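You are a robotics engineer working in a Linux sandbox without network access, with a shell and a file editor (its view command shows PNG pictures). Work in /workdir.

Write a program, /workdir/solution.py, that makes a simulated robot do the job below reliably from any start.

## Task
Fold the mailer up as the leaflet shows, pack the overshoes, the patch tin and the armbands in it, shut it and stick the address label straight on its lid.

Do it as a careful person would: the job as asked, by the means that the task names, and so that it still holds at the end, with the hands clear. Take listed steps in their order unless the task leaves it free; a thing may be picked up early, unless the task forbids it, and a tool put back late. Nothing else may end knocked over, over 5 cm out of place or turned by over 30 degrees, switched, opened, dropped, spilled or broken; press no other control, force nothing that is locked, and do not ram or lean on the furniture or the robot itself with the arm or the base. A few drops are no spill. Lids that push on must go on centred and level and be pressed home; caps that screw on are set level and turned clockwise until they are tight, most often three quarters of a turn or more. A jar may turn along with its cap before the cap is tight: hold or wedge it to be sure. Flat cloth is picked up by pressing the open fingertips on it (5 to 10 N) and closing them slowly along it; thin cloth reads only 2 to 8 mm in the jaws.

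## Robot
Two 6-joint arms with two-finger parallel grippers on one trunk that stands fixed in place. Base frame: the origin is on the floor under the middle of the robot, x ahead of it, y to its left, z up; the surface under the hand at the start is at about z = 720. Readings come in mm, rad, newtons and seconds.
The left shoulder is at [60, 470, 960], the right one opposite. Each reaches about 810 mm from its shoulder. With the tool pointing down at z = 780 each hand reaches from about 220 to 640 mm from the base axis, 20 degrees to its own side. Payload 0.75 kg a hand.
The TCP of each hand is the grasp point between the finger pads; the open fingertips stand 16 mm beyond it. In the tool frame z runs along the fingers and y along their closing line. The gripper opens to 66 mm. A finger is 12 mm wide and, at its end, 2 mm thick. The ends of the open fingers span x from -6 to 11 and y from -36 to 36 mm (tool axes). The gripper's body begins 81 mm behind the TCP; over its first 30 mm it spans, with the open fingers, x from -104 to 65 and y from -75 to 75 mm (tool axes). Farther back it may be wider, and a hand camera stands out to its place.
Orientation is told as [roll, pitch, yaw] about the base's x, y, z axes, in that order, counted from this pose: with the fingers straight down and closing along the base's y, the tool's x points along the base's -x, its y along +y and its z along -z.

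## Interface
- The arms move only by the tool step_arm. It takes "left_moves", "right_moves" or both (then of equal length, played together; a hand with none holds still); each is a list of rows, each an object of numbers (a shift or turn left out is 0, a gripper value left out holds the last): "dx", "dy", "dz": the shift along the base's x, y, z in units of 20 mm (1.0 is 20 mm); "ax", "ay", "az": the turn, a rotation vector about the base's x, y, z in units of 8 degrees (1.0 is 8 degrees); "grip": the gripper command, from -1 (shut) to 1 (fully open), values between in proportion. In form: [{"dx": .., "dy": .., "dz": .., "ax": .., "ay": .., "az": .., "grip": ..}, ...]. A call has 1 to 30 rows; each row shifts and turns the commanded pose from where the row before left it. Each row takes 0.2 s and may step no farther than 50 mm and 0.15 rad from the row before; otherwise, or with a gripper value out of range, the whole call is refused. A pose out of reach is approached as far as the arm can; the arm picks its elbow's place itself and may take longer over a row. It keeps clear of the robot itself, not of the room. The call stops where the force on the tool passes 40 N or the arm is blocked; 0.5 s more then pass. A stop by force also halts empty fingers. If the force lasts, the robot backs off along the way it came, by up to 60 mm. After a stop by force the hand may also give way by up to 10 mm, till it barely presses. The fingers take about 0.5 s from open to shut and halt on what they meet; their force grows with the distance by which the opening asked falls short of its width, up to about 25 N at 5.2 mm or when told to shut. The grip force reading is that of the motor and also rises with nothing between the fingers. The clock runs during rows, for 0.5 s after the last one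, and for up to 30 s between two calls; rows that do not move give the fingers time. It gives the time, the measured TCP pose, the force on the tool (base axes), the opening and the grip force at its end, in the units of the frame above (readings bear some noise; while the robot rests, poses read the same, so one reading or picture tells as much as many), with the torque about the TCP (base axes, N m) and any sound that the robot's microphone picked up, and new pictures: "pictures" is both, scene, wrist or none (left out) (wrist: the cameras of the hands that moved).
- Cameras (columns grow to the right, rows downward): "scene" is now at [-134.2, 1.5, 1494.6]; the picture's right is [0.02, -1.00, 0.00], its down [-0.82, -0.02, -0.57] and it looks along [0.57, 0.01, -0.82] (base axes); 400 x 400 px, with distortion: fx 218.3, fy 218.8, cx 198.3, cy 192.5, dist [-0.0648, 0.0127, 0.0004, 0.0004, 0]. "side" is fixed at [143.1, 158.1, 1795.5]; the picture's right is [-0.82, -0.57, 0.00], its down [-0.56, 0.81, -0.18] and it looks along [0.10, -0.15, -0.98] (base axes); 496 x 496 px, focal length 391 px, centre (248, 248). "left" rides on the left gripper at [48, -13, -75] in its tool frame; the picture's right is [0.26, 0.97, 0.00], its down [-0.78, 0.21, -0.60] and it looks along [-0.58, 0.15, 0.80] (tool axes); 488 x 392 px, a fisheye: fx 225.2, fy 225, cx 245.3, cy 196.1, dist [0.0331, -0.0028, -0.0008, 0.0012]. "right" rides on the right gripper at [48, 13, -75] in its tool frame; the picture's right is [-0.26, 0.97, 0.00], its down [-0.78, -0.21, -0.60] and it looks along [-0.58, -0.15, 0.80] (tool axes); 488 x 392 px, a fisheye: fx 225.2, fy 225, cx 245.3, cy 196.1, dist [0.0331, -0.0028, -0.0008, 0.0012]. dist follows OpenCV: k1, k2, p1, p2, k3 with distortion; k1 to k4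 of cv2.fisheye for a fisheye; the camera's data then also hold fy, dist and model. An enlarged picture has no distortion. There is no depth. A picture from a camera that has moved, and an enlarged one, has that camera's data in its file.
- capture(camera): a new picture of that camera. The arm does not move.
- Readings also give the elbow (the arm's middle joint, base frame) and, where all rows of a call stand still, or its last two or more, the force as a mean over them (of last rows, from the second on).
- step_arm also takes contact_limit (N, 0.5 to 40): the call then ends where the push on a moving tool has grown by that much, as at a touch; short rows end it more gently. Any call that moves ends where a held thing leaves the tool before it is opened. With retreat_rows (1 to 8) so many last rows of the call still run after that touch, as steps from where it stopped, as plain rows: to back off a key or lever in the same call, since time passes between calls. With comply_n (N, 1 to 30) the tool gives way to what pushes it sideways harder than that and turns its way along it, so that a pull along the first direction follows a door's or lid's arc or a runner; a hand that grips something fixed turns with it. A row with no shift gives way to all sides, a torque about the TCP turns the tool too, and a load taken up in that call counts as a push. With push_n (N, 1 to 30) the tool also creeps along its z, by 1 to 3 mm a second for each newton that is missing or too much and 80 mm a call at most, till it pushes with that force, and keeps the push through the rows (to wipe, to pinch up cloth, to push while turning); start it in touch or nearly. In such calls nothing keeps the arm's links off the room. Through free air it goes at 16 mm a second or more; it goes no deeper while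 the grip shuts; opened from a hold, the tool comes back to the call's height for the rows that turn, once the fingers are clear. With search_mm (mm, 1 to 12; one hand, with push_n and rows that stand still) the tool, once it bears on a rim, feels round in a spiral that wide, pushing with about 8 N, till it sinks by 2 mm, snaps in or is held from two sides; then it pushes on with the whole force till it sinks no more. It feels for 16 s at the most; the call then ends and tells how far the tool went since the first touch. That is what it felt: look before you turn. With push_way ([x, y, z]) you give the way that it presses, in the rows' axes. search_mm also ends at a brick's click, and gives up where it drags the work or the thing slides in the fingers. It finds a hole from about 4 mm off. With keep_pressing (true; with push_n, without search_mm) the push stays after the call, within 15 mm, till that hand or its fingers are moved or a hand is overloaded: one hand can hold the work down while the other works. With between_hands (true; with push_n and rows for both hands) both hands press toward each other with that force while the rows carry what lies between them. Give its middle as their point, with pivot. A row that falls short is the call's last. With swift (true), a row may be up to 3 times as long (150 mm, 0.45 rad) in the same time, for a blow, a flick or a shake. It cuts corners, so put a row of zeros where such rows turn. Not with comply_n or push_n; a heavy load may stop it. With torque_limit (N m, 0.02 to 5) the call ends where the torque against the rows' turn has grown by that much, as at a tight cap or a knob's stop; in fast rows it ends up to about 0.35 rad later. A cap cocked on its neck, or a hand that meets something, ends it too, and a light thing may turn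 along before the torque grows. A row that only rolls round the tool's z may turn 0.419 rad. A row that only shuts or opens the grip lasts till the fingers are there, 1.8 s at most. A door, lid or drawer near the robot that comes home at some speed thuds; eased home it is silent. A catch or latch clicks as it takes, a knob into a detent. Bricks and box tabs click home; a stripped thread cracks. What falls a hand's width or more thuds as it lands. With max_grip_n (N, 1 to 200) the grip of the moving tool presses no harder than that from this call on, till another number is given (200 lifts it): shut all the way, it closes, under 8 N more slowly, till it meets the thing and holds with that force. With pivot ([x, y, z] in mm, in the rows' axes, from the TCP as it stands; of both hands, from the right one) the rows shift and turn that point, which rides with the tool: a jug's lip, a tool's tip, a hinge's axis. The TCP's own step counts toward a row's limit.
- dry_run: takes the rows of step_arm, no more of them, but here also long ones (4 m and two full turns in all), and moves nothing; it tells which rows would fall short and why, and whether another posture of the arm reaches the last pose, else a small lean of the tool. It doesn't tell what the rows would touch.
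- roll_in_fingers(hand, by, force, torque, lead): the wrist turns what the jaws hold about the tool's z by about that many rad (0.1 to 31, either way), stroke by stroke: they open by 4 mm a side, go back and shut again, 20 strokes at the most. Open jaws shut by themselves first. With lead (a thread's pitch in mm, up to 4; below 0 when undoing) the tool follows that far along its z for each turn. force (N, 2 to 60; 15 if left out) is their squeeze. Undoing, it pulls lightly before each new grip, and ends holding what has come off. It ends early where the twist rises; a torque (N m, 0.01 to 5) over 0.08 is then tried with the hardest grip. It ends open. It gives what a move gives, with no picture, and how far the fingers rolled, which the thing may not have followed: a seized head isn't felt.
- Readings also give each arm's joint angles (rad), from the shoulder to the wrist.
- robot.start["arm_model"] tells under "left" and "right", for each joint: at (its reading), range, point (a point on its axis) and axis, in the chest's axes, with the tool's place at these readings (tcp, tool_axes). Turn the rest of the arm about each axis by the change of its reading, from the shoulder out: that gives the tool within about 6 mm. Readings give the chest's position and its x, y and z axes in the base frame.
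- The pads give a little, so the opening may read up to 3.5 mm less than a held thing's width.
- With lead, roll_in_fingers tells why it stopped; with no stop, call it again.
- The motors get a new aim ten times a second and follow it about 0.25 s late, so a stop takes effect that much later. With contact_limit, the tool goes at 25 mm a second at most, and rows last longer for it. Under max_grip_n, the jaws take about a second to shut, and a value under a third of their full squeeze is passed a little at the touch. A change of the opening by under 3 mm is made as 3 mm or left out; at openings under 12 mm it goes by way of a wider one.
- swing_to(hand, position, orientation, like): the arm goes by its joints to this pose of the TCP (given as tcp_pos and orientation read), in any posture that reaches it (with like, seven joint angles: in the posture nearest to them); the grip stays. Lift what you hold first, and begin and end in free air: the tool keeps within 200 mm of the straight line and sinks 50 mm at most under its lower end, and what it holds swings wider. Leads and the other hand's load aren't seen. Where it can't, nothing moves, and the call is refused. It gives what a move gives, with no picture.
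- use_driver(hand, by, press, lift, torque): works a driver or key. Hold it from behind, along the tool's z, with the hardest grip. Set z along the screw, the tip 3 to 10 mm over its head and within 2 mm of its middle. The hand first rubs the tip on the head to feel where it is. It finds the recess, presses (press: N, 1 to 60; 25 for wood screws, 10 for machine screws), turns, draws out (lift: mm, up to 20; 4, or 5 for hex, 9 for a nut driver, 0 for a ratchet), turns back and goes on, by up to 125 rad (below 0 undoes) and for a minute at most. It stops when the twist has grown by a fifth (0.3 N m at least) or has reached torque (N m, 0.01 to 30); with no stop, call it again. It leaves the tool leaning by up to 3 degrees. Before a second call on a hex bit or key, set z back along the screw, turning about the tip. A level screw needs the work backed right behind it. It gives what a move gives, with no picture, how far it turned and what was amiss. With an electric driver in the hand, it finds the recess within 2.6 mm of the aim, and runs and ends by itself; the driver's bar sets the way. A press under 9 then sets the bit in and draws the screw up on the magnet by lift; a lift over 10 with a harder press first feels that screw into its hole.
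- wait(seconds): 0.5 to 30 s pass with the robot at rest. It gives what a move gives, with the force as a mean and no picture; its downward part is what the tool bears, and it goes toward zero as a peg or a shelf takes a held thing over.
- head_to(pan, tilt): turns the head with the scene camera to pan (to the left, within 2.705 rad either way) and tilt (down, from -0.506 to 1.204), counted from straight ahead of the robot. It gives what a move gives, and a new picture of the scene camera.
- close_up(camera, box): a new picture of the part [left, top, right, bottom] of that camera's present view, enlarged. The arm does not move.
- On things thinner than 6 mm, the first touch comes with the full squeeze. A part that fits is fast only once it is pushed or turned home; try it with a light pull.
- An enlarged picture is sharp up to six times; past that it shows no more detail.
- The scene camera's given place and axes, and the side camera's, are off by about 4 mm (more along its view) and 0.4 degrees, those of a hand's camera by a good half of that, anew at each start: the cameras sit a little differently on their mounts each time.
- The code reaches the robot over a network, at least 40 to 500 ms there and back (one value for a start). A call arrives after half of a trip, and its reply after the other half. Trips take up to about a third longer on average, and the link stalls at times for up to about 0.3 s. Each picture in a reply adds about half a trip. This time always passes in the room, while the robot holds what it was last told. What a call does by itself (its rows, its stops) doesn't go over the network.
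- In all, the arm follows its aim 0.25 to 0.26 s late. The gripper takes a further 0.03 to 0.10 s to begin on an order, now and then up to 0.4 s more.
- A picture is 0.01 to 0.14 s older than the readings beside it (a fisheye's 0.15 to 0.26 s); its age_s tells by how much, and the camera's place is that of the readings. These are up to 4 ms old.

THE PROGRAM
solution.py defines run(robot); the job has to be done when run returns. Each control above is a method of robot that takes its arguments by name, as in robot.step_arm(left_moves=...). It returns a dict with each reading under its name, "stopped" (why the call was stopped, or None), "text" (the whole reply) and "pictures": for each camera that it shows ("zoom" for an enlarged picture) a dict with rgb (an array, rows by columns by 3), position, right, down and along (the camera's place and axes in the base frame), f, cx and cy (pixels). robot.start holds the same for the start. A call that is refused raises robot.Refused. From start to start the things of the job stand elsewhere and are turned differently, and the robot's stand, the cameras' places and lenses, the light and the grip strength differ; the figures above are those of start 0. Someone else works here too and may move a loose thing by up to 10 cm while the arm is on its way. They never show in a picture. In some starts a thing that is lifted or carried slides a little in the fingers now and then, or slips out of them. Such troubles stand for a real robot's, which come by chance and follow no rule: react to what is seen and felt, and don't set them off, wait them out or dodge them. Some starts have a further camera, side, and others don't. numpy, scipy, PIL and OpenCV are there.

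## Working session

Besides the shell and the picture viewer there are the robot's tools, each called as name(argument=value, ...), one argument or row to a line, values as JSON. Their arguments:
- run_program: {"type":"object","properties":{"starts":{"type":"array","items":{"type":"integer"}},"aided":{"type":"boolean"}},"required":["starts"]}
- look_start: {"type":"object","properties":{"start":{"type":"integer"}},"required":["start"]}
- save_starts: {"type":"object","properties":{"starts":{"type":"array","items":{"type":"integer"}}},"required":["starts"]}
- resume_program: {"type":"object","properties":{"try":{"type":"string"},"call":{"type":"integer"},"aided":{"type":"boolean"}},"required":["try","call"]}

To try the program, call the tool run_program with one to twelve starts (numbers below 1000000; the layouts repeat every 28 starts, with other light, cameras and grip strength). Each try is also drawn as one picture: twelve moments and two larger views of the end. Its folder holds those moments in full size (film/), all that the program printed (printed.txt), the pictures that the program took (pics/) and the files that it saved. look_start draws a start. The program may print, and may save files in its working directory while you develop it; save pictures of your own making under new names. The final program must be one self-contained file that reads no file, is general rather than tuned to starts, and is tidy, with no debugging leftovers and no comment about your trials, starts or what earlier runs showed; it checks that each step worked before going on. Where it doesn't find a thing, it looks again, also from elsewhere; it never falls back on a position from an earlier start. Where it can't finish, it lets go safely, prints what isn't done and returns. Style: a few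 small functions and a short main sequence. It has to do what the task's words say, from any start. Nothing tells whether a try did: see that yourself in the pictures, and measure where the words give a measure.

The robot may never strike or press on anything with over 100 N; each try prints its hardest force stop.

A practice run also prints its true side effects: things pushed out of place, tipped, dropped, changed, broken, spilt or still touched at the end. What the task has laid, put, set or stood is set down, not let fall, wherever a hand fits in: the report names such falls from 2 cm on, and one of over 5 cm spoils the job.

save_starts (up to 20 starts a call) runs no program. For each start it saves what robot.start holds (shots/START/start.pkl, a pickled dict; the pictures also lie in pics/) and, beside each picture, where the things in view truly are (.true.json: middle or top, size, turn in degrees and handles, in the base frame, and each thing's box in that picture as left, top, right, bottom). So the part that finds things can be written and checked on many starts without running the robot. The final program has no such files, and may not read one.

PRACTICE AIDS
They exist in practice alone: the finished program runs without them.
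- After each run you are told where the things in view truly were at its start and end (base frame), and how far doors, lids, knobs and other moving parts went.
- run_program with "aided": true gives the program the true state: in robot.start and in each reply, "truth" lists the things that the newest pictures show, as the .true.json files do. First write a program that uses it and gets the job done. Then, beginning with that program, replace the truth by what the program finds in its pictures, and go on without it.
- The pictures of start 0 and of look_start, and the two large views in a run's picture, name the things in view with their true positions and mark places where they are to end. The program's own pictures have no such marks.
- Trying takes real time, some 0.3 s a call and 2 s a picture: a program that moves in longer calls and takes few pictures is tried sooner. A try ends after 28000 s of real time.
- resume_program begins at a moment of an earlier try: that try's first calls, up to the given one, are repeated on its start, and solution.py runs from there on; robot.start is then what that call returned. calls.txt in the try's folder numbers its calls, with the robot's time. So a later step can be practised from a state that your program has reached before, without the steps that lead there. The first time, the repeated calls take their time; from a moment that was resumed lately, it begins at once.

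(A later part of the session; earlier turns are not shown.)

run_program(
  starts=[2000,2001,2002,2003,2004,2005,2006,2007,2008,2009,2010,2011],
)

```text
start 2000: the program ran to its end; ended at 1200 s after 620 calls; force stops 0; side effects: none; picture: runs/109_start2000/film.png
truly, at the start (base frame, mm): mailer middle [267.0, 29.0, 721.0], turned -75.0 degrees; overshoes middle [443.0, 344.0, 737.0], turned -104.0 degrees; mailer inside top [271.0, 30.0, 723.0], turned -75.0 degrees; patch tin middle [451.0, 443.0, 737.0], turned 172.0 degrees; armbands middle [472.0, 519.0, 737.0], turned 177.0 degrees; address label middle [346.0, -250.0, 795.0], turned -82.0 degrees; small order board middle [454.0, 428.0, 724.0], turned 172.0 degrees; mailer right back ear middle [378.0, -60.0, 721.0], turned to 0.0 degrees (shut 90.0, open 0.0); mailer back wall middle [350.0, 51.0, 721.0], turned to -0.0 degrees (shut 90.0, open 0.0); mailer right outer wall middle [300.0, -92.0, 721.0], turned to -0.0 degrees (shut 90.0, open 0.0); mailer right lid wing middle [458.0, -29.0, 721.0], turned to 0.0 degrees (shut 90.0, open 0.0); mailer lid middle [431.0, 72.0, 721.0], turned to -0.0 degrees (shut 90.0, open 0.0); mailer right wall top middle [309.0, -126.0, 721.0], turned to 0.0 degrees (shut 90.0, open 0.0); mailer right inner wall middle [318.0, -159.0, 721.0], turned to 0.0 degrees (shut 90.0, open 0.0); mailer right front ear middle [216.0, -103.0, 721.0], turned to -0.0 degrees (shut 90.0, open 0.0); mailer front wall middle [185.0, 7.0, 721.0], turned to 0.0 degrees (shut 90.0, open 0.0)
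truly, at the end (base frame, mm): mailer middle [377.0, 34.0, 721.0], turned -90.0 degrees; overshoes middle [382.0, 9.0, 731.0], turned 2.0 degrees; mailer inside top [381.0, 34.0, 723.0], turned -90.0 degrees; patch tin middle [381.0, 7.0, 748.0], turned 142.0 degrees; armbands middle [381.0, 64.0, 731.0], turned 0.0 degrees; address label middle [381.0, 14.0, 784.0], turned -91.0 degrees; small order board middle [454.0, 428.0, 724.0], turned 172.0 degrees; label feeder middle [389.0, -244.0, 757.0], turned -82.0 degrees
truly, parts that move: mailer right back ear turns from 90 (shut) to 0 (open) degrees: 0 at the start, -7.1 to 147.8 on the way, 89.5 at the end; mailer back wall turns from 90 (shut) to 0 (open) degrees: -0 at the start, -0 to 144.6 on the way, 91 at the end; mailer right outer wall turns from 90 (shut) to 0 (open) degrees: -0 at the start, -0 to 90.8 on the way, 89.6 at the end; mailer right lid wing turns from 90 (shut) to 0 (open) degrees: 0 at the start, -0.1 to 154.7 on the way, 90 at the end; mailer lid turns from 90 (shut) to 0 (open) degrees: -0 at the start, -3.2 to 91.5 on the way, 91.5 at the end; mailer right wall top turns from 90 (shut) to 0 (open) degrees: 0 at the start, 0 to 99.3 on the way, 84.8 at the end; mailer right inner wall turns from 90 (shut) to 0 (open) degrees: 0 at the start, 0 to 100.8 on the way, 94.6 at the end; mailer right front ear turns from 90 (shut) to 0 (open) degrees: -0 at the start, -3 to 163.2 on the way, 89.5 at the end
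The mailer is folded, packed, shut and labelled.

start 2001: the program ran to its end; ended at 1231 s after 641 calls; force stops 1, the hardest at 40 N; side effects: none; picture: runs/109_start2001/film.png
truly, at the start (base frame, mm): mailer middle [285.0, 41.0, 721.0], turned -93.0 degrees; overshoes middle [239.0, 368.0, 737.0], turned 164.0 degrees; mailer inside top [289.0, 41.0, 723.0], turned -93.0 degrees; patch tin middle [339.0, 357.0, 737.0], turned 80.0 degrees; armbands middle [414.0, 334.0, 737.0], turned 85.0 degrees; address label middle [380.0, -321.0, 795.0], turned -60.0 degrees; mailer right outer wall middle [279.0, -84.0, 721.0], turned to -0.0 degrees (shut 90.0, open 0.0); mailer right back ear middle [364.0, -77.0, 721.0], turned to 0.0 degrees (shut 90.0, open 0.0); mailer right wall top middle [277.0, -118.0, 721.0], turned to 0.0 degrees (shut 90.0, open 0.0); mailer back wall middle [371.0, 37.0, 721.0], turned to -0.0 degrees (shut 90.0, open 0.0); mailer right front ear middle [196.0, -68.0, 721.0], turned to -0.0 degrees (shut 90.0, open 0.0); mailer front wall middle [200.0, 46.0, 721.0], turned to 0.0 degrees (shut 90.0, open 0.0); mailer right inner wall middle [275.0, -153.0, 721.0], turned to 0.0 degrees (shut 90.0, open 0.0); small order board middle [323.0, 354.0, 724.0], turned 80.0 degrees; mailer left inner wall middle [295.0, 235.0, 721.0], turned to 0.0 degrees (shut 90.0, open 0.0); mailer right lid wing middle [449.0, -72.0, 721.0], turned to 0.0 degrees (shut 90.0, open 0.0)
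truly, at the end (base frame, mm): mailer middle [369.0, 12.0, 721.0], turned -91.0 degrees; overshoes middle [377.0, -16.0, 731.0], turned -2.0 degrees; mailer inside top [373.0, 12.0, 723.0], turned -91.0 degrees; patch tin middle [374.0, -17.0, 748.0], turned 19.0 degrees; armbands middle [372.0, 50.0, 731.0], turned -1.0 degrees; address label middle [370.0, -10.0, 784.0], turned -91.0 degrees; small order board middle [323.0, 354.0, 724.0], turned 80.0 degrees; label feeder middle [416.0, -299.0, 757.0], turned -60.0 degrees
truly, parts that move: mailer right outer wall turns from 90 (shut) to 0 (open) degrees: -0 at the start, -0 to 90.5 on the way, 89.6 at the end; mailer right back ear turns from 90 (shut) to 0 (open) degrees: 0 at the start, -7.2 to 154.1 on the way, 89.5 at the end; mailer right wall top turns from 90 (shut) to 0 (open) degrees: 0 at the start, 0 to 99.5 on the way, 87.5 at the end; mailer back wall turns from 90 (shut) to 0 (open) degrees: -0 at the start, -0.2 to 144.7 on the way, 91.1 at the end; mailer right front ear turns from 90 (shut) to 0 (open) degrees: -0 at the start, -0 to 157.7 on the way, 89.5 at the end; mailer front wall turns from 90 (shut) to 0 (open) degrees: 0 at the start, 0 to 90 on the way, 89.3 at the end; mailer right inner wall turns from 90 (shut) to 0 (open) degrees: 0 at the start, 0 to 103.2 on the way, 91.9 at the end; mailer left inner wall turns from 90 (shut) to 0 (open) degrees: 0 at the start, 0 to 100.8 on the way, 97 at the end
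Trying to stand the back wall up: the arm was stopped: stopped in row 5 (right hand): the force on the tool passed its limit at 40 N (the readings are from after the stop); the commanded pose is now the measured one.
The mailer is folded, packed, shut and labelled.

start 2002: the program ran to its end; ended at 1249 s after 599 calls; force stops 0; side effects: none; picture: runs/109_start2002/film.png
truly, at the start (base frame, mm): mailer middle [302.0, 36.0, 721.0], turned -95.0 degrees; overshoes middle [413.0, 337.0, 737.0], turned -113.0 degrees; mailer inside top [306.0, 36.0, 723.0], turned -95.0 degrees; patch tin middle [437.0, 434.0, 737.0], turned 163.0 degrees; armbands middle [469.0, 506.0, 737.0], turned 168.0 degrees; address label middle [339.0, -334.0, 795.0], turned -117.0 degrees; mailer back wall middle [387.0, 29.0, 721.0], turned to -0.0 degrees (shut 90.0, open 0.0); mailer right back ear middle [376.0, -84.0, 721.0], turned to 0.0 degrees (shut 90.0, open 0.0); small order board middle [437.0, 418.0, 724.0], turned 163.0 degrees; mailer right outer wall middle [292.0, -88.0, 721.0], turned to -0.0 degrees (shut 90.0, open 0.0); mailer right wall top middle [289.0, -123.0, 721.0], turned to 0.0 degrees (shut 90.0, open 0.0); mailer lid middle [471.0, 22.0, 721.0], turned to -0.0 degrees (shut 90.0, open 0.0); mailer right lid wing middle [462.0, -82.0, 721.0], turned to 0.0 degrees (shut 90.0, open 0.0); mailer front wall middle [217.0, 43.0, 721.0], turned to -0.0 degrees (shut 90.0, open 0.0); mailer right front ear middle [209.0, -70.0, 721.0], turned to -0.0 degrees (shut 90.0, open 0.0); mailer right inner wall middle [286.0, -157.0, 721.0], turned to 0.0 degrees (shut 90.0, open 0.0)
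truly, at the end (base frame, mm): mailer middle [394.0, 11.0, 721.0], turned -90.0 degrees; overshoes middle [398.0, -15.0, 731.0], turned 176.0 degrees; mailer inside top [398.0, 11.0, 723.0], turned -90.0 degrees; patch tin middle [398.0, -19.0, 748.0], turned 103.0 degrees; armbands middle [395.0, 46.0, 731.0], turned 0.0 degrees; address label middle [396.0, -10.0, 784.0], turned -90.0 degrees; label feeder middle [378.0, -353.0, 757.0], turned -117.0 degrees; small order board middle [437.0, 418.0, 724.0], turned 163.0 degrees
truly, parts that move: mailer back wall turns from 90 (shut) to 0 (open) degrees: -0 at the start, -0 to 144.3 on the way, 91.1 at the end; mailer right back ear turns from 90 (shut) to 0 (open) degrees: 0 at the start, -6.6 to 149.5 on the way, 89.5 at the end; mailer right outer wall turns from 90 (shut) to 0 (open) degrees: -0 at the start, -0 to 90.5 on the way, 89.6 at the end; mailer right wall top turns from 90 (shut) to 0 (open) degrees: 0 at the start, -0.1 to 99.4 on the way, 86.8 at the end; mailer lid turns from 90 (shut) to 0 (open) degrees: -0 at the start, -3.2 to 91.5 on the way, 91.5 at the end; mailer right lid wing turns from 90 (shut) to 0 (open) degrees: 0 at the start, -0.4 to 154.2 on the way, 89.9 at the end; mailer front wall turns from 90 (shut) to 0 (open) degrees: -0 at the start, -0 to 89.8 on the way, 89.3 at the end; mailer right front ear turns from 90 (shut) to 0 (open) degrees: -0 at the start, -0 to 159.9 on the way, 89.5 at the end
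The mailer is folded, packed, shut and labelled.

start 2003: the program ran to its end; ended at 1349 s after 622 calls; force stops 0; side effects: none; picture: runs/109_start2003/film.png
truly, at the start (base frame, mm): mailer middle [268.0, -31.0, 721.0], turned -112.0 degrees; overshoes middle [333.0, 418.0, 737.0], turned 141.0 degrees; mailer inside top [272.0, -33.0, 723.0], turned -112.0 degrees; patch tin middle [419.0, 368.0, 737.0], turned 57.0 degrees; armbands middle [480.0, 317.0, 737.0], turned 62.0 degrees; address label middle [322.0, -405.0, 795.0], turned -121.0 degrees; mailer back wall middle [348.0, -63.0, 721.0], turned to -0.0 degrees (shut 90.0, open 0.0); mailer left back ear middle [388.0, 43.0, 721.0], turned to 0.0 degrees (shut 90.0, open 0.0); mailer lid middle [425.0, -94.0, 721.0], turned to -0.0 degrees (shut 90.0, open 0.0); mailer left lid wing middle [464.0, 4.0, 721.0], turned to 0.0 degrees (shut 90.0, open 0.0); mailer left outer wall middle [314.0, 85.0, 721.0], turned to -0.0 degrees (shut 90.0, open 0.0); mailer left wall top middle [327.0, 117.0, 721.0], turned to 0.0 degrees (shut 90.0, open 0.0); mailer right back ear middle [304.0, -168.0, 721.0], turned to 0.0 degrees (shut 90.0, open 0.0); mailer front wall middle [189.0, 0.0, 721.0], turned to 0.0 degrees (shut 90.0, open 0.0); mailer right lid wing middle [387.0, -192.0, 721.0], turned to 0.0 degrees (shut 90.0, open 0.0); mailer left inner wall middle [339.0, 149.0, 721.0], turned to 0.0 degrees (shut 90.0, open 0.0)
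truly, at the end (base frame, mm): mailer middle [376.0, 20.0, 721.0], turned -89.0 degrees; overshoes middle [380.0, -5.0, 731.0], turned 3.0 degrees; mailer inside top [380.0, 20.0, 723.0], turned -89.0 degrees; patch tin middle [382.0, -8.0, 748.0], turned 30.0 degrees; armbands middle [376.0, 54.0, 731.0], turned -179.0 degrees; address label middle [380.0, -1.0, 784.0], turned -89.0 degrees; label feeder middle [359.0, -427.0, 757.0], turned -121.0 degrees; small order board middle [404.0, 372.0, 724.0], turned 57.0 degrees
truly, parts that move: mailer back wall turns from 90 (shut) to 0 (open) degrees: -0 at the start, -0.2 to 145.1 on the way, 91.1 at the end; mailer left back ear turns from 90 (shut) to 0 (open) degrees: 0 at the start, -20.3 to 149.3 on the way, 89.5 at the end; mailer lid turns from 90 (shut) to 0 (open) degrees: -0 at the start, -3.6 to 91.5 on the way, 91.5 at the end; mailer left lid wing turns from 90 (shut) to 0 (open) degrees: 0 at the start, -18.7 to 155.3 on the way, 90.6 at the end; mailer left outer wall turns from 90 (shut) to 0 (open) degrees: -0 at the start, -0 to 93.3 on the way, 89.6 at the end; mailer left wall top turns from 90 (shut) to 0 (open) degrees: 0 at the start, 0 to 95.1 on the way, 82.4 at the end; mailer right back ear turns from 90 (shut) to 0 (open) degrees: 0 at the start, -7.8 to 148.4 on the way, 89.5 at the end; mailer front wall turns from 90 (shut) to 0 (open) degrees: 0 at the start, 0 to 89.8 on the way, 89.4 at the end
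The mailer is folded, packed, shut and labelled.

start 2004: the program ran to its end; ended at 1221 s after 612 calls; force stops 0; side effects: none; picture: runs/109_start2004/film.png
truly, at the start (base frame, mm): mailer middle [269.0, -24.0, 721.0], turned -122.0 degrees; overshoes middle [357.0, 317.0, 737.0], turned -155.0 degrees; mailer inside top [273.0, -26.0, 723.0], turned -122.0 degrees; patch tin middle [440.0, 373.0, 737.0], turned 121.0 degrees; armbands middle [512.0, 404.0, 737.0], turned 126.0 degrees; address label middle [359.0, -361.0, 795.0], turned -84.0 degrees; mailer back wall middle [342.0, -69.0, 721.0], turned to -0.0 degrees (shut 90.0, open 0.0); mailer right back ear middle [280.0, -165.0, 721.0], turned to 0.0 degrees (shut 90.0, open 0.0); mailer right outer wall middle [203.0, -130.0, 721.0], turned to -0.0 degrees (shut 90.0, open 0.0); mailer front wall middle [197.0, 21.0, 721.0], turned to 0.0 degrees (shut 90.0, open 0.0); mailer right wall top middle [185.0, -159.0, 721.0], turned to 0.0 degrees (shut 90.0, open 0.0); mailer lid middle [413.0, -114.0, 721.0], turned to -0.0 degrees (shut 90.0, open 0.0); mailer right front ear middle [138.0, -76.0, 721.0], turned to -0.0 degrees (shut 90.0, open 0.0); mailer left back ear middle [401.0, 28.0, 721.0], turned to 0.0 degrees (shut 90.0, open 0.0); mailer left outer wall middle [336.0, 82.0, 721.0], turned to -0.0 degrees (shut 90.0, open 0.0); mailer right lid wing middle [357.0, -203.0, 721.0], turned to 0.0 degrees (shut 90.0, open 0.0)
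truly, at the end (base frame, mm): mailer middle [387.0, 15.0, 721.0], turned -93.0 degrees; overshoes middle [392.0, -12.0, 731.0], turned -3.0 degrees; mailer inside top [391.0, 15.0, 723.0], turned -93.0 degrees; armbands middle [392.0, 45.0, 731.0], turned -3.0 degrees; address label middle [387.0, -8.0, 784.0], turned -93.0 degrees; label feeder middle [402.0, -356.0, 757.0], turned -84.0 degrees; small order board middle [430.0, 361.0, 724.0], turned 121.0 degrees
truly, parts that move: mailer back wall turns from 90 (shut) to 0 (open) degrees: -0 at the start, -0 to 144.1 on the way, 91 at the end; mailer right back ear turns from 90 (shut) to 0 (open) degrees: 0 at the start, -6 to 151.9 on the way, 89.5 at the end; mailer right outer wall turns from 90 (shut) to 0 (open) degrees: -0 at the start, -2.3 to 90.5 on the way, 89.6 at the end; mailer front wall turns from 90 (shut) to 0 (open) degrees: 0 at the start, 0 to 89.9 on the way, 89.4 at the end; mailer right wall top turns from 90 (shut) to 0 (open) degrees: 0 at the start, 0 to 99.4 on the way, 81.3 at the end; mailer lid turns from 90 (shut) to 0 (open) degrees: -0 at the start, -3.1 to 91.5 on the way, 91.5 at the end; mailer right front ear turns from 90 (shut) to 0 (open) degrees: -0 at the start, -0 to 160.4 on the way, 89.5 at the end; mailer left back ear turns from 90 (shut) to 0 (open) degrees: 0 at the start, -17.7 to 151.5 on the way, 89.5 at the end
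Trying to pack the armbands: the hand does not see the armbands.
The mailer is folded, packed, shut and labelled.

start 2005: the program ran to its end; ended at 1194 s after 602 calls; force stops 0; side effects: none; picture: runs/109_start2005/film.png
truly, at the start (base frame, mm): mailer middle [283.0, 107.0, 721.0], turned -68.0 degrees; overshoes middle [519.0, 462.0, 737.0], turned -37.0 degrees; mailer inside top [287.0, 108.0, 723.0], turned -68.0 degrees; patch tin middle [431.0, 510.0, 737.0], turned -121.0 degrees; armbands middle [369.0, 560.0, 737.0], turned -116.0 degrees; address label middle [376.0, -264.0, 795.0], turned -73.0 degrees; mailer right outer wall middle [330.0, -9.0, 721.0], turned to -0.0 degrees (shut 90.0, open 0.0); mailer right front ear middle [248.0, -30.0, 721.0], turned to -0.0 degrees (shut 90.0, open 0.0); mailer right wall top middle [343.0, -42.0, 721.0], turned to 0.0 degrees (shut 90.0, open 0.0); mailer right inner wall middle [356.0, -73.0, 721.0], turned to 0.0 degrees (shut 90.0, open 0.0); mailer front wall middle [204.0, 75.0, 721.0], turned to 0.0 degrees (shut 90.0, open 0.0); mailer right back ear middle [404.0, 33.0, 721.0], turned to 0.0 degrees (shut 90.0, open 0.0); mailer back wall middle [363.0, 139.0, 721.0], turned to -0.0 degrees (shut 90.0, open 0.0); mailer right lid wing middle [480.0, 72.0, 721.0], turned to 0.0 degrees (shut 90.0, open 0.0); mailer left front ear middle [163.0, 181.0, 721.0], turned to -0.0 degrees (shut 90.0, open 0.0); small order board middle [446.0, 507.0, 724.0], turned -121.0 degrees
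truly, at the end (base frame, mm): mailer middle [370.0, 26.0, 721.0], turned -92.0 degrees; overshoes middle [375.0, 0.0, 731.0], turned 180.0 degrees; mailer inside top [374.0, 25.0, 723.0], turned -92.0 degrees; patch tin middle [376.0, -2.0, 748.0], turned 176.0 degrees; armbands middle [375.0, 58.0, 731.0], turned -2.0 degrees; address label middle [373.0, 7.0, 784.0], turned -92.0 degrees; small order board middle [446.0, 507.0, 724.0], turned -121.0 degrees; label feeder middle [417.0, -250.0, 757.0], turned -74.0 degrees
truly, parts that move: mailer right outer wall turns from 90 (shut) to 0 (open) degrees: -0 at the start, -0 to 90.6 on the way, 89.6 at the end; mailer right front ear turns from 90 (shut) to 0 (open) degrees: -0 at the start, -0 to 158.4 on the way, 89.5 at the end; mailer right wall top turns from 90 (shut) to 0 (open) degrees: 0 at the start, 0 to 99.5 on the way, 85.9 at the end; mailer right inner wall turns from 90 (shut) to 0 (open) degrees: 0 at the start, -0.1 to 104.1 on the way, 93.4 at the end; mailer front wall turns from 90 (shut) to 0 (open) degrees: 0 at the start, 0 to 89.9 on the way, 89.4 at the end; mailer right back ear turns from 90 (shut) to 0 (open) degrees: 0 at the start, -5.7 to 148.8 on the way, 89.5 at the end; mailer back wall turns from 90 (shut) to 0 (open) degrees: -0 at the start, -0 to 143.8 on the way, 91 at the end; mailer right lid wing turns from 90 (shut) to 0 (open) degrees: 0 at the start, -0.3 to 155.7 on the way, 90.8 at the end
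The mailer is folded, packed, shut and labelled.

start 2006: the program ran to its end; ended at 1217 s after 604 calls; force stops 0; side effects: none; picture: runs/109_start2006/film.png
truly, at the start (base frame, mm): mailer middle [314.0, 136.0, 721.0], turned -84.0 degrees; overshoes middle [601.0, 455.0, 737.0], turned -22.0 degrees; mailer inside top [318.0, 136.0, 723.0], turned -84.0 degrees; patch tin middle [504.0, 477.0, 737.0], turned -106.0 degrees; armbands middle [431.0, 508.0, 737.0], turned -101.0 degrees; address label middle [462.0, -229.0, 795.0], turned -111.0 degrees; mailer right outer wall middle [327.0, 12.0, 721.0], turned to -0.0 degrees (shut 90.0, open 0.0); mailer right wall top middle [330.0, -23.0, 721.0], turned to 0.0 degrees (shut 90.0, open 0.0); mailer right front ear middle [242.0, 14.0, 721.0], turned to -0.0 degrees (shut 90.0, open 0.0); mailer right inner wall middle [334.0, -57.0, 721.0], turned to 0.0 degrees (shut 90.0, open 0.0); mailer right back ear middle [409.0, 31.0, 721.0], turned to 0.0 degrees (shut 90.0, open 0.0); mailer left inner wall middle [294.0, 329.0, 721.0], turned to 0.0 degrees (shut 90.0, open 0.0); mailer front wall middle [229.0, 127.0, 721.0], turned to 0.0 degrees (shut 90.0, open 0.0); mailer left wall top middle [298.0, 295.0, 721.0], turned to 0.0 degrees (shut 90.0, open 0.0); small order board middle [520.0, 478.0, 724.0], turned -106.0 degrees; mailer back wall middle [399.0, 145.0, 721.0], turned to -0.0 degrees (shut 90.0, open 0.0)
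truly, at the end (base frame, mm): mailer middle [377.0, 11.0, 721.0], turned -89.0 degrees; overshoes middle [382.0, -17.0, 731.0], turned -4.0 degrees; mailer inside top [381.0, 11.0, 723.0], turned -89.0 degrees; patch tin middle [383.0, -20.0, 748.0], turned -135.0 degrees; armbands middle [379.0, 42.0, 731.0], turned -179.0 degrees; address label middle [380.0, -8.0, 784.0], turned -89.0 degrees; small order board middle [520.0, 478.0, 724.0], turned -106.0 degrees; label feeder middle [503.0, -243.0, 757.0], turned -112.0 degrees
truly, parts that move: mailer right outer wall turns from 90 (shut) to 0 (open) degrees: -0 at the start, -0.1 to 90.5 on the way, 89.6 at the end; mailer right wall top turns from 90 (shut) to 0 (open) degrees: 0 at the start, -1 to 99.4 on the way, 80.2 at the end; mailer right front ear turns from 90 (shut) to 0 (open) degrees: -0 at the start, -0 to 161.3 on the way, 89.5 at the end; mailer right inner wall turns from 90 (shut) to 0 (open) degrees: 0 at the start, -1 to 110.1 on the way, 99 at the end; mailer right back ear turns from 90 (shut) to 0 (open) degrees: 0 at the start, -0.7 to 148.6 on the way, 89.5 at the end; mailer left inner wall turns from 90 (shut) to 0 (open) degrees: 0 at the start, 0 to 100.9 on the way, 96.2 at the end; mailer front wall turns from 90 (shut) to 0 (open) degrees: 0 at the start, 0 to 90.1 on the way, 89.4 at the end; mailer left wall top turns from 90 (shut) to 0 (open) degrees: 0 at the start, 0 to 97.4 on the way, 83.1 at the end
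The mailer is folded, packed, shut and labelled.

start 2007: the program ran to its end; ended at 1216 s after 590 calls; force stops 0; side effects: none; picture: runs/109_start2007/film.png
truly, at the start (base frame, mm): mailer middle [250.0, 48.0, 721.0], turned -95.0 degrees; overshoes middle [507.0, 448.0, 737.0], turned -9.0 degrees; mailer inside top [254.0, 48.0, 723.0], turned -95.0 degrees; patch tin middle [407.0, 449.0, 737.0], turned -93.0 degrees; armbands middle [330.0, 464.0, 737.0], turned -88.0 degrees; address label middle [312.0, -262.0, 795.0], turned -105.0 degrees; mailer back wall middle [335.0, 41.0, 721.0], turned to -0.0 degrees (shut 90.0, open 0.0); mailer right back ear middle [324.0, -72.0, 721.0], turned to 0.0 degrees (shut 90.0, open 0.0); mailer right outer wall middle [239.0, -76.0, 721.0], turned to -0.0 degrees (shut 90.0, open 0.0); mailer front wall middle [165.0, 55.0, 721.0], turned to -0.0 degrees (shut 90.0, open 0.0); mailer lid middle [418.0, 34.0, 721.0], turned to -0.0 degrees (shut 90.0, open 0.0); mailer right wall top middle [237.0, -111.0, 721.0], turned to 0.0 degrees (shut 90.0, open 0.0); mailer left back ear middle [343.0, 155.0, 721.0], turned to 0.0 degrees (shut 90.0, open 0.0); mailer left outer wall middle [260.0, 173.0, 721.0], turned to -0.0 degrees (shut 90.0, open 0.0); mailer right lid wing middle [410.0, -71.0, 721.0], turned to 0.0 degrees (shut 90.0, open 0.0); mailer right front ear middle [156.0, -58.0, 721.0], turned to -0.0 degrees (shut 90.0, open 0.0)
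truly, at the end (base frame, mm): mailer middle [387.0, 18.0, 721.0], turned -91.0 degrees; overshoes middle [392.0, -6.0, 731.0], turned 178.0 degrees; armbands middle [390.0, 49.0, 731.0], turned 179.0 degrees; address label middle [392.0, -1.0, 784.0], turned -90.0 degrees; small order board middle [422.0, 453.0, 724.0], turned -93.0 degrees; label feeder middle [353.0, -272.0, 757.0], turned -105.0 degrees
truly, parts that move: mailer back wall turns from 90 (shut) to 0 (open) degrees: -0 at the start, -0 to 145.2 on the way, 91.1 at the end; mailer right back ear turns from 90 (shut) to 0 (open) degrees: 0 at the start, -7.6 to 150.3 on the way, 89.5 at the end; mailer right outer wall turns from 90 (shut) to 0 (open) degrees: -0 at the start, -0 to 90.5 on the way, 89.6 at the end; mailer front wall turns from 90 (shut) to 0 (open) degrees: -0 at the start, -0 to 90 on the way, 89.3 at the end; mailer lid turns from 90 (shut) to 0 (open) degrees: -0 at the start, -1.2 to 91.5 on the way, 91.5 at the end; mailer right wall top turns from 90 (shut) to 0 (open) degrees: 0 at the start, 0 to 99.3 on the way, 82.6 at the end; mailer left back ear turns from 90 (shut) to 0 (open) degrees: 0 at the start, -20 to 154.9 on the way, 89.5 at the end; mailer left outer wall turns from 90 (shut) to 0 (open) degrees: -0 at the start, -0 to 91 on the way, 89.6 at the end
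The mailer is folded, packed, shut and labelled.

start 2008: the program ran to its end; ended at 1196 s after 604 calls; force stops 0; side effects: none; picture: runs/109_start2008/film.png
truly, at the start (base frame, mm): mailer middle [302.0, -63.0, 721.0], turned -109.0 degrees; overshoes middle [413.0, 260.0, 737.0], turned -152.0 degrees; mailer inside top [306.0, -64.0, 723.0], turned -109.0 degrees; patch tin middle [494.0, 320.0, 737.0], turned 124.0 degrees; armbands middle [564.0, 354.0, 737.0], turned 129.0 degrees; address label middle [402.0, -432.0, 795.0], turned -129.0 degrees; mailer back wall middle [383.0, -91.0, 721.0], turned to -0.0 degrees (shut 90.0, open 0.0); small order board middle [484.0, 307.0, 724.0], turned 124.0 degrees; mailer right back ear middle [344.0, -198.0, 721.0], turned to 0.0 degrees (shut 90.0, open 0.0); mailer right outer wall middle [261.0, -181.0, 721.0], turned to -0.0 degrees (shut 90.0, open 0.0); mailer front wall middle [222.0, -35.0, 721.0], turned to -0.0 degrees (shut 90.0, open 0.0); mailer lid middle [462.0, -119.0, 721.0], turned to -0.0 degrees (shut 90.0, open 0.0); mailer left back ear middle [419.0, 16.0, 721.0], turned to 0.0 degrees (shut 90.0, open 0.0); mailer left outer wall middle [344.0, 55.0, 721.0], turned to -0.0 degrees (shut 90.0, open 0.0); mailer right wall top middle [250.0, -214.0, 721.0], turned to 0.0 degrees (shut 90.0, open 0.0); mailer right lid wing middle [428.0, -218.0, 721.0], turned to 0.0 degrees (shut 90.0, open 0.0)
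truly, at the end (base frame, mm): mailer middle [388.0, 7.0, 721.0], turned -92.0 degrees; overshoes middle [389.0, -19.0, 731.0], turned 179.0 degrees; mailer inside top [392.0, 7.0, 723.0], turned -92.0 degrees; patch tin middle [390.0, -22.0, 748.0], turned 122.0 degrees; armbands middle [389.0, 38.0, 731.0], turned -4.0 degrees; address label middle [389.0, -15.0, 784.0], turned -91.0 degrees; label feeder middle [436.0, -458.0, 757.0], turned -130.0 degrees; small order board middle [484.0, 307.0, 724.0], turned 124.0 degrees
truly, parts that move: mailer back wall turns from 90 (shut) to 0 (open) degrees: -0 at the start, -0 to 144.8 on the way, 91.1 at the end; mailer right back ear turns from 90 (shut) to 0 (open) degrees: 0 at the start, -7.8 to 150.1 on the way, 89.5 at the end; mailer right outer wall turns from 90 (shut) to 0 (open) degrees: -0 at the start, -0 to 90.5 on the way, 89.6 at the end; mailer front wall turns from 90 (shut) to 0 (open) degrees: -0 at the start, -0 to 90 on the way, 89.3 at the end; mailer lid turns from 90 (shut) to 0 (open) degrees: -0 at the start, -3.4 to 91.5 on the way, 91.5 at the end; mailer left back ear turns from 90 (shut) to 0 (open) degrees: 0 at the start, -19.5 to 146 on the way, 89.5 at the end; mailer left outer wall turns from 90 (shut) to 0 (open) degrees: -0 at the start, -0 to 91 on the way, 89.6 at the end; mailer right wall top turns from 90 (shut) to 0 (open) degrees: 0 at the start, -0.1 to 99.5 on the way, 82.7 at the end
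The mailer is folded, packed, shut and labelled.

start 2009: the program ran to its end; ended at 1433 s after 613 calls; force stops 0; side effects: none; picture: runs/109_start2009/film.png
truly, at the start (base frame, mm): mailer middle [319.0, -119.0, 721.0], turned -103.0 degrees; overshoes middle [512.0, 261.0, 737.0], turned -46.0 degrees; mailer inside top [323.0, -120.0, 723.0], turned -103.0 degrees; patch tin middle [433.0, 322.0, 737.0], turned -130.0 degrees; armbands middle [380.0, 380.0, 737.0], turned -125.0 degrees; address label middle [456.0, -407.0, 795.0], turned -68.0 degrees; small order board middle [447.0, 316.0, 724.0], turned -130.0 degrees; mailer left inner wall middle [363.0, 70.0, 721.0], turned to 0.0 degrees (shut 90.0, open 0.0); mailer left wall top middle [355.0, 37.0, 721.0], turned to 0.0 degrees (shut 90.0, open 0.0); mailer back wall middle [403.0, -138.0, 721.0], turned to -0.0 degrees (shut 90.0, open 0.0); mailer left outer wall middle [347.0, 3.0, 721.0], turned to -0.0 degrees (shut 90.0, open 0.0); mailer front wall middle [236.0, -100.0, 721.0], turned to 0.0 degrees (shut 90.0, open 0.0); mailer left back ear middle [427.0, -27.0, 721.0], turned to 0.0 degrees (shut 90.0, open 0.0); mailer left front ear middle [263.0, 10.0, 721.0], turned to -0.0 degrees (shut 90.0, open 0.0); mailer right outer wall middle [291.0, -241.0, 721.0], turned to -0.0 degrees (shut 90.0, open 0.0); mailer lid middle [484.0, -157.0, 721.0], turned to -0.0 degrees (shut 90.0, open 0.0)
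truly, at the end (base frame, mm): mailer middle [385.0, 4.0, 721.0], turned -91.0 degrees; overshoes middle [392.0, -24.0, 731.0], turned 176.0 degrees; mailer inside top [389.0, 4.0, 723.0], turned -91.0 degrees; patch tin middle [393.0, -26.0, 748.0], turned -160.0 degrees; armbands middle [390.0, 33.0, 731.0], turned 178.0 degrees; address label middle [391.0, -15.0, 784.0], turned -91.0 degrees; label feeder middle [495.0, -390.0, 757.0], turned -68.0 degrees; small order board middle [447.0, 316.0, 724.0], turned -130.0 degrees
truly, parts that move: mailer left inner wall turns from 90 (shut) to 0 (open) degrees: 0 at the start, 0 to 100.4 on the way, 97.1 at the end; mailer left wall top turns from 90 (shut) to 0 (open) degrees: 0 at the start, 0 to 98.5 on the way, 82.2 at the end; mailer back wall turns from 90 (shut) to 0 (open) degrees: -0 at the start, -0 to 144.8 on the way, 91 at the end; mailer left outer wall turns from 90 (shut) to 0 (open) degrees: -0 at the start, -0 to 91.1 on the way, 89.6 at the end; mailer front wall turns from 90 (shut) to 0 (open) degrees: 0 at the start, 0 to 91.3 on the way, 89.4 at the end; mailer left back ear turns from 90 (shut) to 0 (open) degrees: 0 at the start, -19.6 to 156.3 on the way, 89.5 at the end; mailer left front ear turns from 90 (shut) to 0 (open) degrees: -0 at the start, -0 to 165.3 on the way, 89.5 at the end; mailer right outer wall turns from 90 (shut) to 0 (open) degrees: -0 at the start, -0 to 90.7 on the way, 89.6 at the end
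The mailer is folded, packed, shut and labelled.

start 2010: the program ran to its end; ended at 1370 s after 597 calls; force stops 0; side effects: none; picture: runs/109_start2010/film.png
truly, at the start (base frame, mm): mailer middle [331.0, 53.0, 721.0], turned -96.0 degrees; overshoes middle [394.0, 439.0, 737.0], turned 136.0 degrees; mailer inside top [335.0, 52.0, 723.0], turned -96.0 degrees; patch tin middle [476.0, 381.0, 737.0], turned 52.0 degrees; armbands middle [531.0, 324.0, 737.0], turned 57.0 degrees; address label middle [437.0, -248.0, 795.0], turned -100.0 degrees; mailer right outer wall middle [317.0, -72.0, 721.0], turned to -0.0 degrees (shut 90.0, open 0.0); mailer right back ear middle [402.0, -69.0, 721.0], turned to 0.0 degrees (shut 90.0, open 0.0); mailer back wall middle [416.0, 44.0, 721.0], turned to -0.0 degrees (shut 90.0, open 0.0); mailer right wall top middle [314.0, -106.0, 721.0], turned to 0.0 degrees (shut 90.0, open 0.0); mailer right front ear middle [235.0, -51.0, 721.0], turned to -0.0 degrees (shut 90.0, open 0.0); mailer right inner wall middle [310.0, -140.0, 721.0], turned to 0.0 degrees (shut 90.0, open 0.0); mailer front wall middle [246.0, 62.0, 721.0], turned to 0.0 degrees (shut 90.0, open 0.0); mailer right lid wing middle [488.0, -70.0, 721.0], turned to 0.0 degrees (shut 90.0, open 0.0); mailer lid middle [499.0, 35.0, 721.0], turned to -0.0 degrees (shut 90.0, open 0.0); mailer left inner wall middle [351.0, 246.0, 721.0], turned to 0.0 degrees (shut 90.0, open 0.0)
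truly, at the end (base frame, mm): mailer middle [394.0, 7.0, 721.0], turned -91.0 degrees; overshoes middle [400.0, -22.0, 731.0], turned -2.0 degrees; mailer inside top [398.0, 7.0, 723.0], turned -91.0 degrees; patch tin middle [397.0, -23.0, 748.0], turned 20.0 degrees; armbands middle [400.0, 37.0, 731.0], turned 0.0 degrees; address label middle [398.0, -14.0, 784.0], turned -91.0 degrees; small order board middle [461.0, 386.0, 724.0], turned 52.0 degrees; label feeder middle [480.0, -254.0, 757.0], turned -100.0 degrees
truly, parts that move: mailer right outer wall turns from 90 (shut) to 0 (open) degrees: -0 at the start, -0 to 90.5 on the way, 89.6 at the end; mailer right back ear turns from 90 (shut) to 0 (open) degrees: 0 at the start, -6.5 to 151.2 on the way, 89.5 at the end; mailer back wall turns from 90 (shut) to 0 (open) degrees: -0 at the start, -0 to 144.7 on the way, 91 at the end; mailer right wall top turns from 90 (shut) to 0 (open) degrees: 0 at the start, 0 to 99.3 on the way, 80 at the end; mailer right front ear turns from 90 (shut) to 0 (open) degrees: -0 at the start, -0 to 162.4 on the way, 89.5 at the end; mailer right inner wall turns from 90 (shut) to 0 (open) degrees: 0 at the start, -0.1 to 109.8 on the way, 99.3 at the end; mailer front wall turns from 90 (shut) to 0 (open) degrees: 0 at the start, 0 to 89.9 on the way, 89.3 at the end; mailer right lid wing turns from 90 (shut) to 0 (open) degrees: 0 at the start, 0 to 155.4 on the way, 91 at the end
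The mailer is folded, packed, shut and labelled.

start 2011: the program ran to its end; ended at 1262 s after 607 calls; force stops 0; side effects: none; picture: runs/109_start2011/film.png
truly, at the start (base frame, mm): mailer middle [251.0, 26.0, 721.0], turned -105.0 degrees; overshoes middle [385.0, 550.0, 737.0], turned 101.0 degrees; mailer inside top [255.0, 25.0, 723.0], turned -105.0 degrees; patch tin middle [419.0, 456.0, 737.0], turned 17.0 degrees; armbands middle [433.0, 379.0, 737.0], turned 22.0 degrees; address label middle [367.0, -271.0, 795.0], turned -77.0 degrees; mailer back wall middle [334.0, 4.0, 721.0], turned to -0.0 degrees (shut 90.0, open 0.0); mailer right back ear middle [302.0, -106.0, 721.0], turned to 0.0 degrees (shut 90.0, open 0.0); mailer right outer wall middle [218.0, -94.0, 721.0], turned to -0.0 degrees (shut 90.0, open 0.0); mailer lid middle [415.0, -18.0, 721.0], turned to -0.0 degrees (shut 90.0, open 0.0); mailer left back ear middle [362.0, 114.0, 721.0], turned to 0.0 degrees (shut 90.0, open 0.0); mailer front wall middle [169.0, 49.0, 721.0], turned to -0.0 degrees (shut 90.0, open 0.0); mailer left outer wall middle [284.0, 147.0, 721.0], turned to -0.0 degrees (shut 90.0, open 0.0); mailer right lid wing middle [387.0, -120.0, 721.0], turned to 0.0 degrees (shut 90.0, open 0.0); mailer right wall top middle [209.0, -128.0, 721.0], turned to 0.0 degrees (shut 90.0, open 0.0); small order board middle [410.0, 469.0, 724.0], turned 17.0 degrees
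truly, at the end (base frame, mm): mailer middle [383.0, 17.0, 721.0], turned -91.0 degrees; overshoes middle [388.0, -11.0, 731.0], turned 0.0 degrees; mailer inside top [387.0, 17.0, 723.0], turned -91.0 degrees; patch tin middle [386.0, -13.0, 748.0], turned -46.0 degrees; armbands middle [386.0, 51.0, 731.0], turned 178.0 degrees; address label middle [385.0, -4.0, 784.0], turned -91.0 degrees; small order board middle [410.0, 469.0, 724.0], turned 17.0 degrees; label feeder middle [409.0, -261.0, 757.0], turned -77.0 degrees
truly, parts that move: mailer back wall turns from 90 (shut) to 0 (open) degrees: -0 at the start, -0 to 145.1 on the way, 91.1 at the end; mailer right back ear turns from 90 (shut) to 0 (open) degrees: 0 at the start, -7.8 to 151.3 on the way, 89.5 at the end; mailer right outer wall turns from 90 (shut) to 0 (open) degrees: -0 at the start, -0 to 90.5 on the way, 89.6 at the end; mailer lid turns from 90 (shut) to 0 (open) degrees: -0 at the start, -3.2 to 91.5 on the way, 91.5 at the end; mailer left back ear turns from 90 (shut) to 0 (open) degrees: 0 at the start, -20.2 to 154.5 on the way, 89.5 at the end; mailer front wall turns from 90 (shut) to 0 (open) degrees: -0 at the start, -0 to 90.6 on the way, 89.4 at the end; mailer left outer wall turns from 90 (shut) to 0 (open) degrees: -0 at the start, -0 to 91.1 on the way, 89.6 at the end; mailer right lid wing turns from 90 (shut) to 0 (open) degrees: 0 at the start, 0 to 154.7 on the way, 90.3 at the end
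The mailer is folded, packed, shut and labelled.
```

```bash
cd /workdir && md5sum solution.py && wc -l solution.py && ls runs | tail -30 && ls runs/109_start2004
```

```text
2aaea90c7e6ef2a1cb7413aa735e0f42  solution.py
2063 solution.py
107_start147
107_start148
107_start149
107_start150
107_start151
107_start185
108_start1000
108_start1001
108_start1002
108_start1003
108_start1004
108_start1005
108_start1006
108_start1007
108_start1008
108_start1009
108_start1010
108_start1011
109_start2000
109_start2001
109_start2002
109_start2003
109_start2004
109_start2005
109_start2006
109_start2007
109_start2008
109_start2009
109_start2010
109_start2011
calls.txt
film
film.png
pics
printed.txt
solution.py
```

View /workdir/runs/109_start2004/film.png

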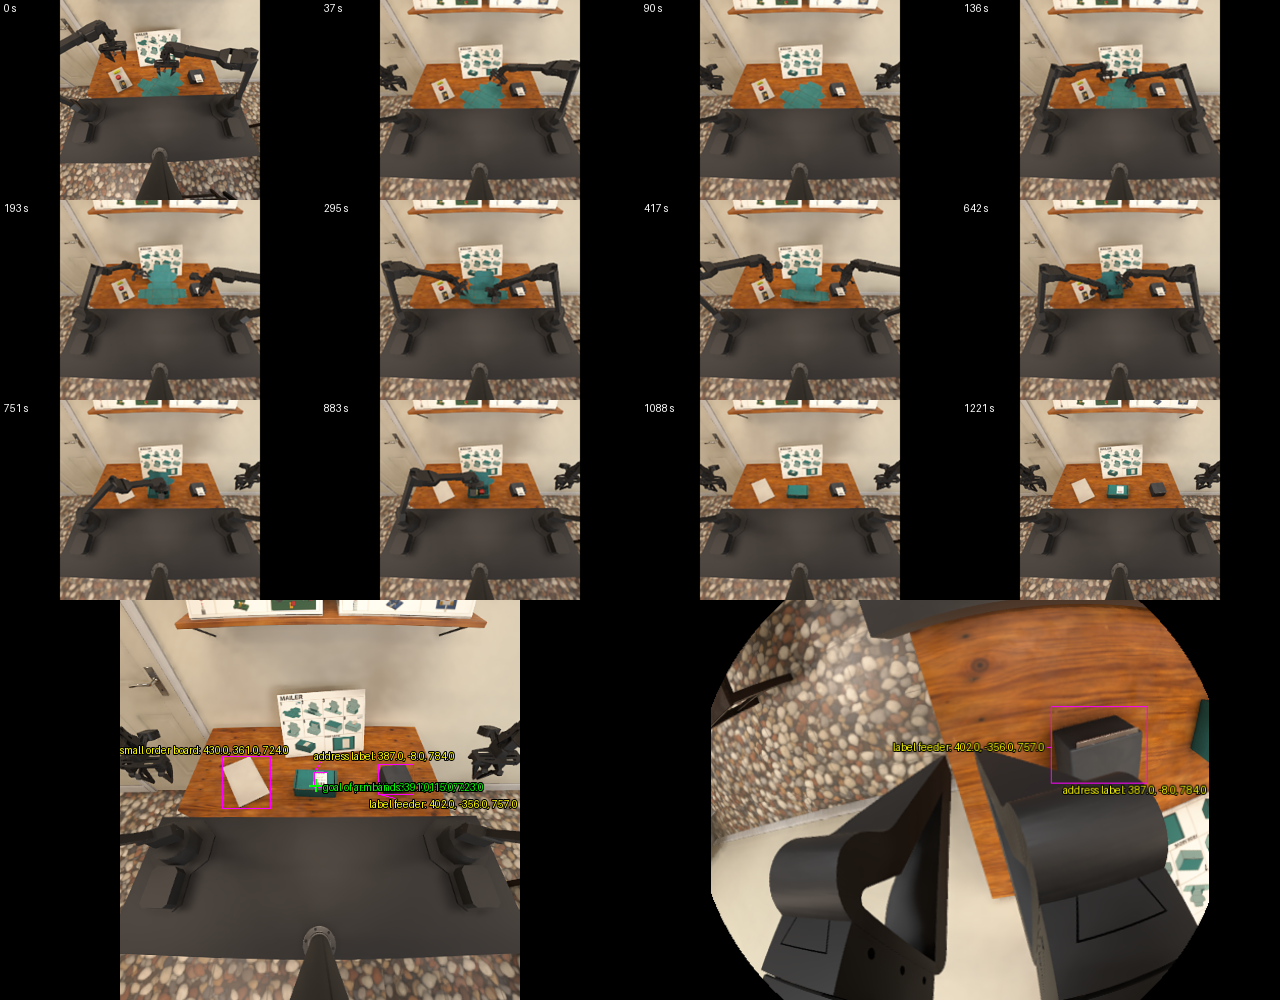

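View /workdir/runs/109_start2007/film.png

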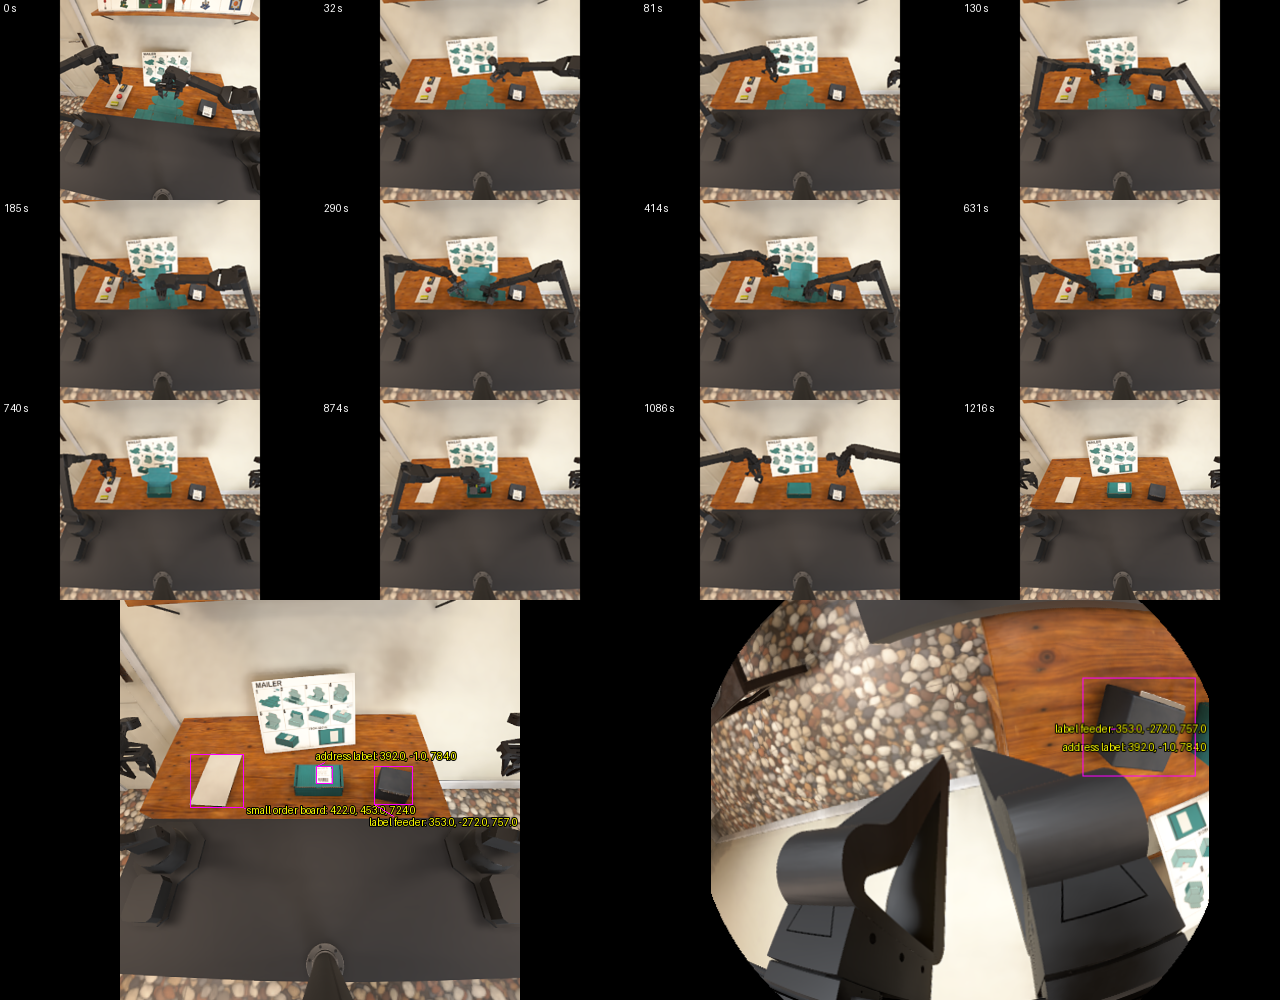

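```bash
cd /workdir && ls runs/109_start2007/film && ls runs/109_start2007/pics | wc -l && ls runs/109_start2007/pics | grep png | tail -60 | tr '\n' ' ' && cat tools/mont.py && cat runs/109_start2007/printed.txt
```

```text
00_0s.png
01_32s.png
02_81s.png
03_130s.png
04_185s.png
05_290s.png
06_414s.png
07_631s.png
08_740s.png
09_874s.png
10_1086s.png
11_1216s.png
228
265_zoom.png 279_zoom.png 280_zoom.png 288_zoom.png 309_zoom.png 319_zoom.png 326_zoom.png 334_zoom.png 336_zoom.png 351_zoom.png 354_zoom.png 376_zoom.png 378_zoom.png 386_zoom.png 387_zoom.png 392_left.png 400_zoom.png 407_left.png 414_left.png 419_zoom.png 420_zoom.png 425_left.png 431_zoom.png 436_left.png 444_left.png 448_zoom.png 449_zoom.png 454_left.png 460_zoom.png 465_left.png 472_left.png 476_zoom.png 480_zoom.png 494_zoom.png 503_zoom.png 511_zoom.png 515_zoom.png 524_zoom.png 530_zoom.png 533_zoom.png 551_zoom.png 553_left.png 558_zoom.png 559_zoom.png 567_zoom.png 572_zoom.png 574_zoom.png 576_zoom.png 578_zoom.png 591_zoom.png 592_zoom.png 606_zoom.png 607_zoom.png 621_zoom.png 622_zoom.png 637_zoom.png 640_zoom.png 642_left.png 646_zoom.png 647_zoom.png import sys
from PIL import Image, ImageDraw
def mont(files,out,cols=3,size=None,label=True):
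    ims=[Image.open(f).convert('RGB') for f in files]
    if size: ims=[i.resize((size,int(size*i.height/i.width)),Image.LANCZOS) for i in ims]
    w=max(i.width for i in ims); h=max(i.height for i in ims)
    rows=(len(ims)+cols-1)//cols
    M=Image.new('RGB',(w*cols,h*rows))
    for k,i in enumerate(ims):
        if label: ImageDraw.Draw(i).text((3,3),files[k].split('/')[-1][:-4],fill=(255,255,0))
        M.paste(i,((k%cols)*w,(k//cols)*h))
    M.save(out)
if __name__=='__main__':
    mont(sys.argv[4:],sys.argv[1],int(sys.argv[2]),int(sys.argv[3]) or None)
The mailer is folded, packed, shut and labelled.
```

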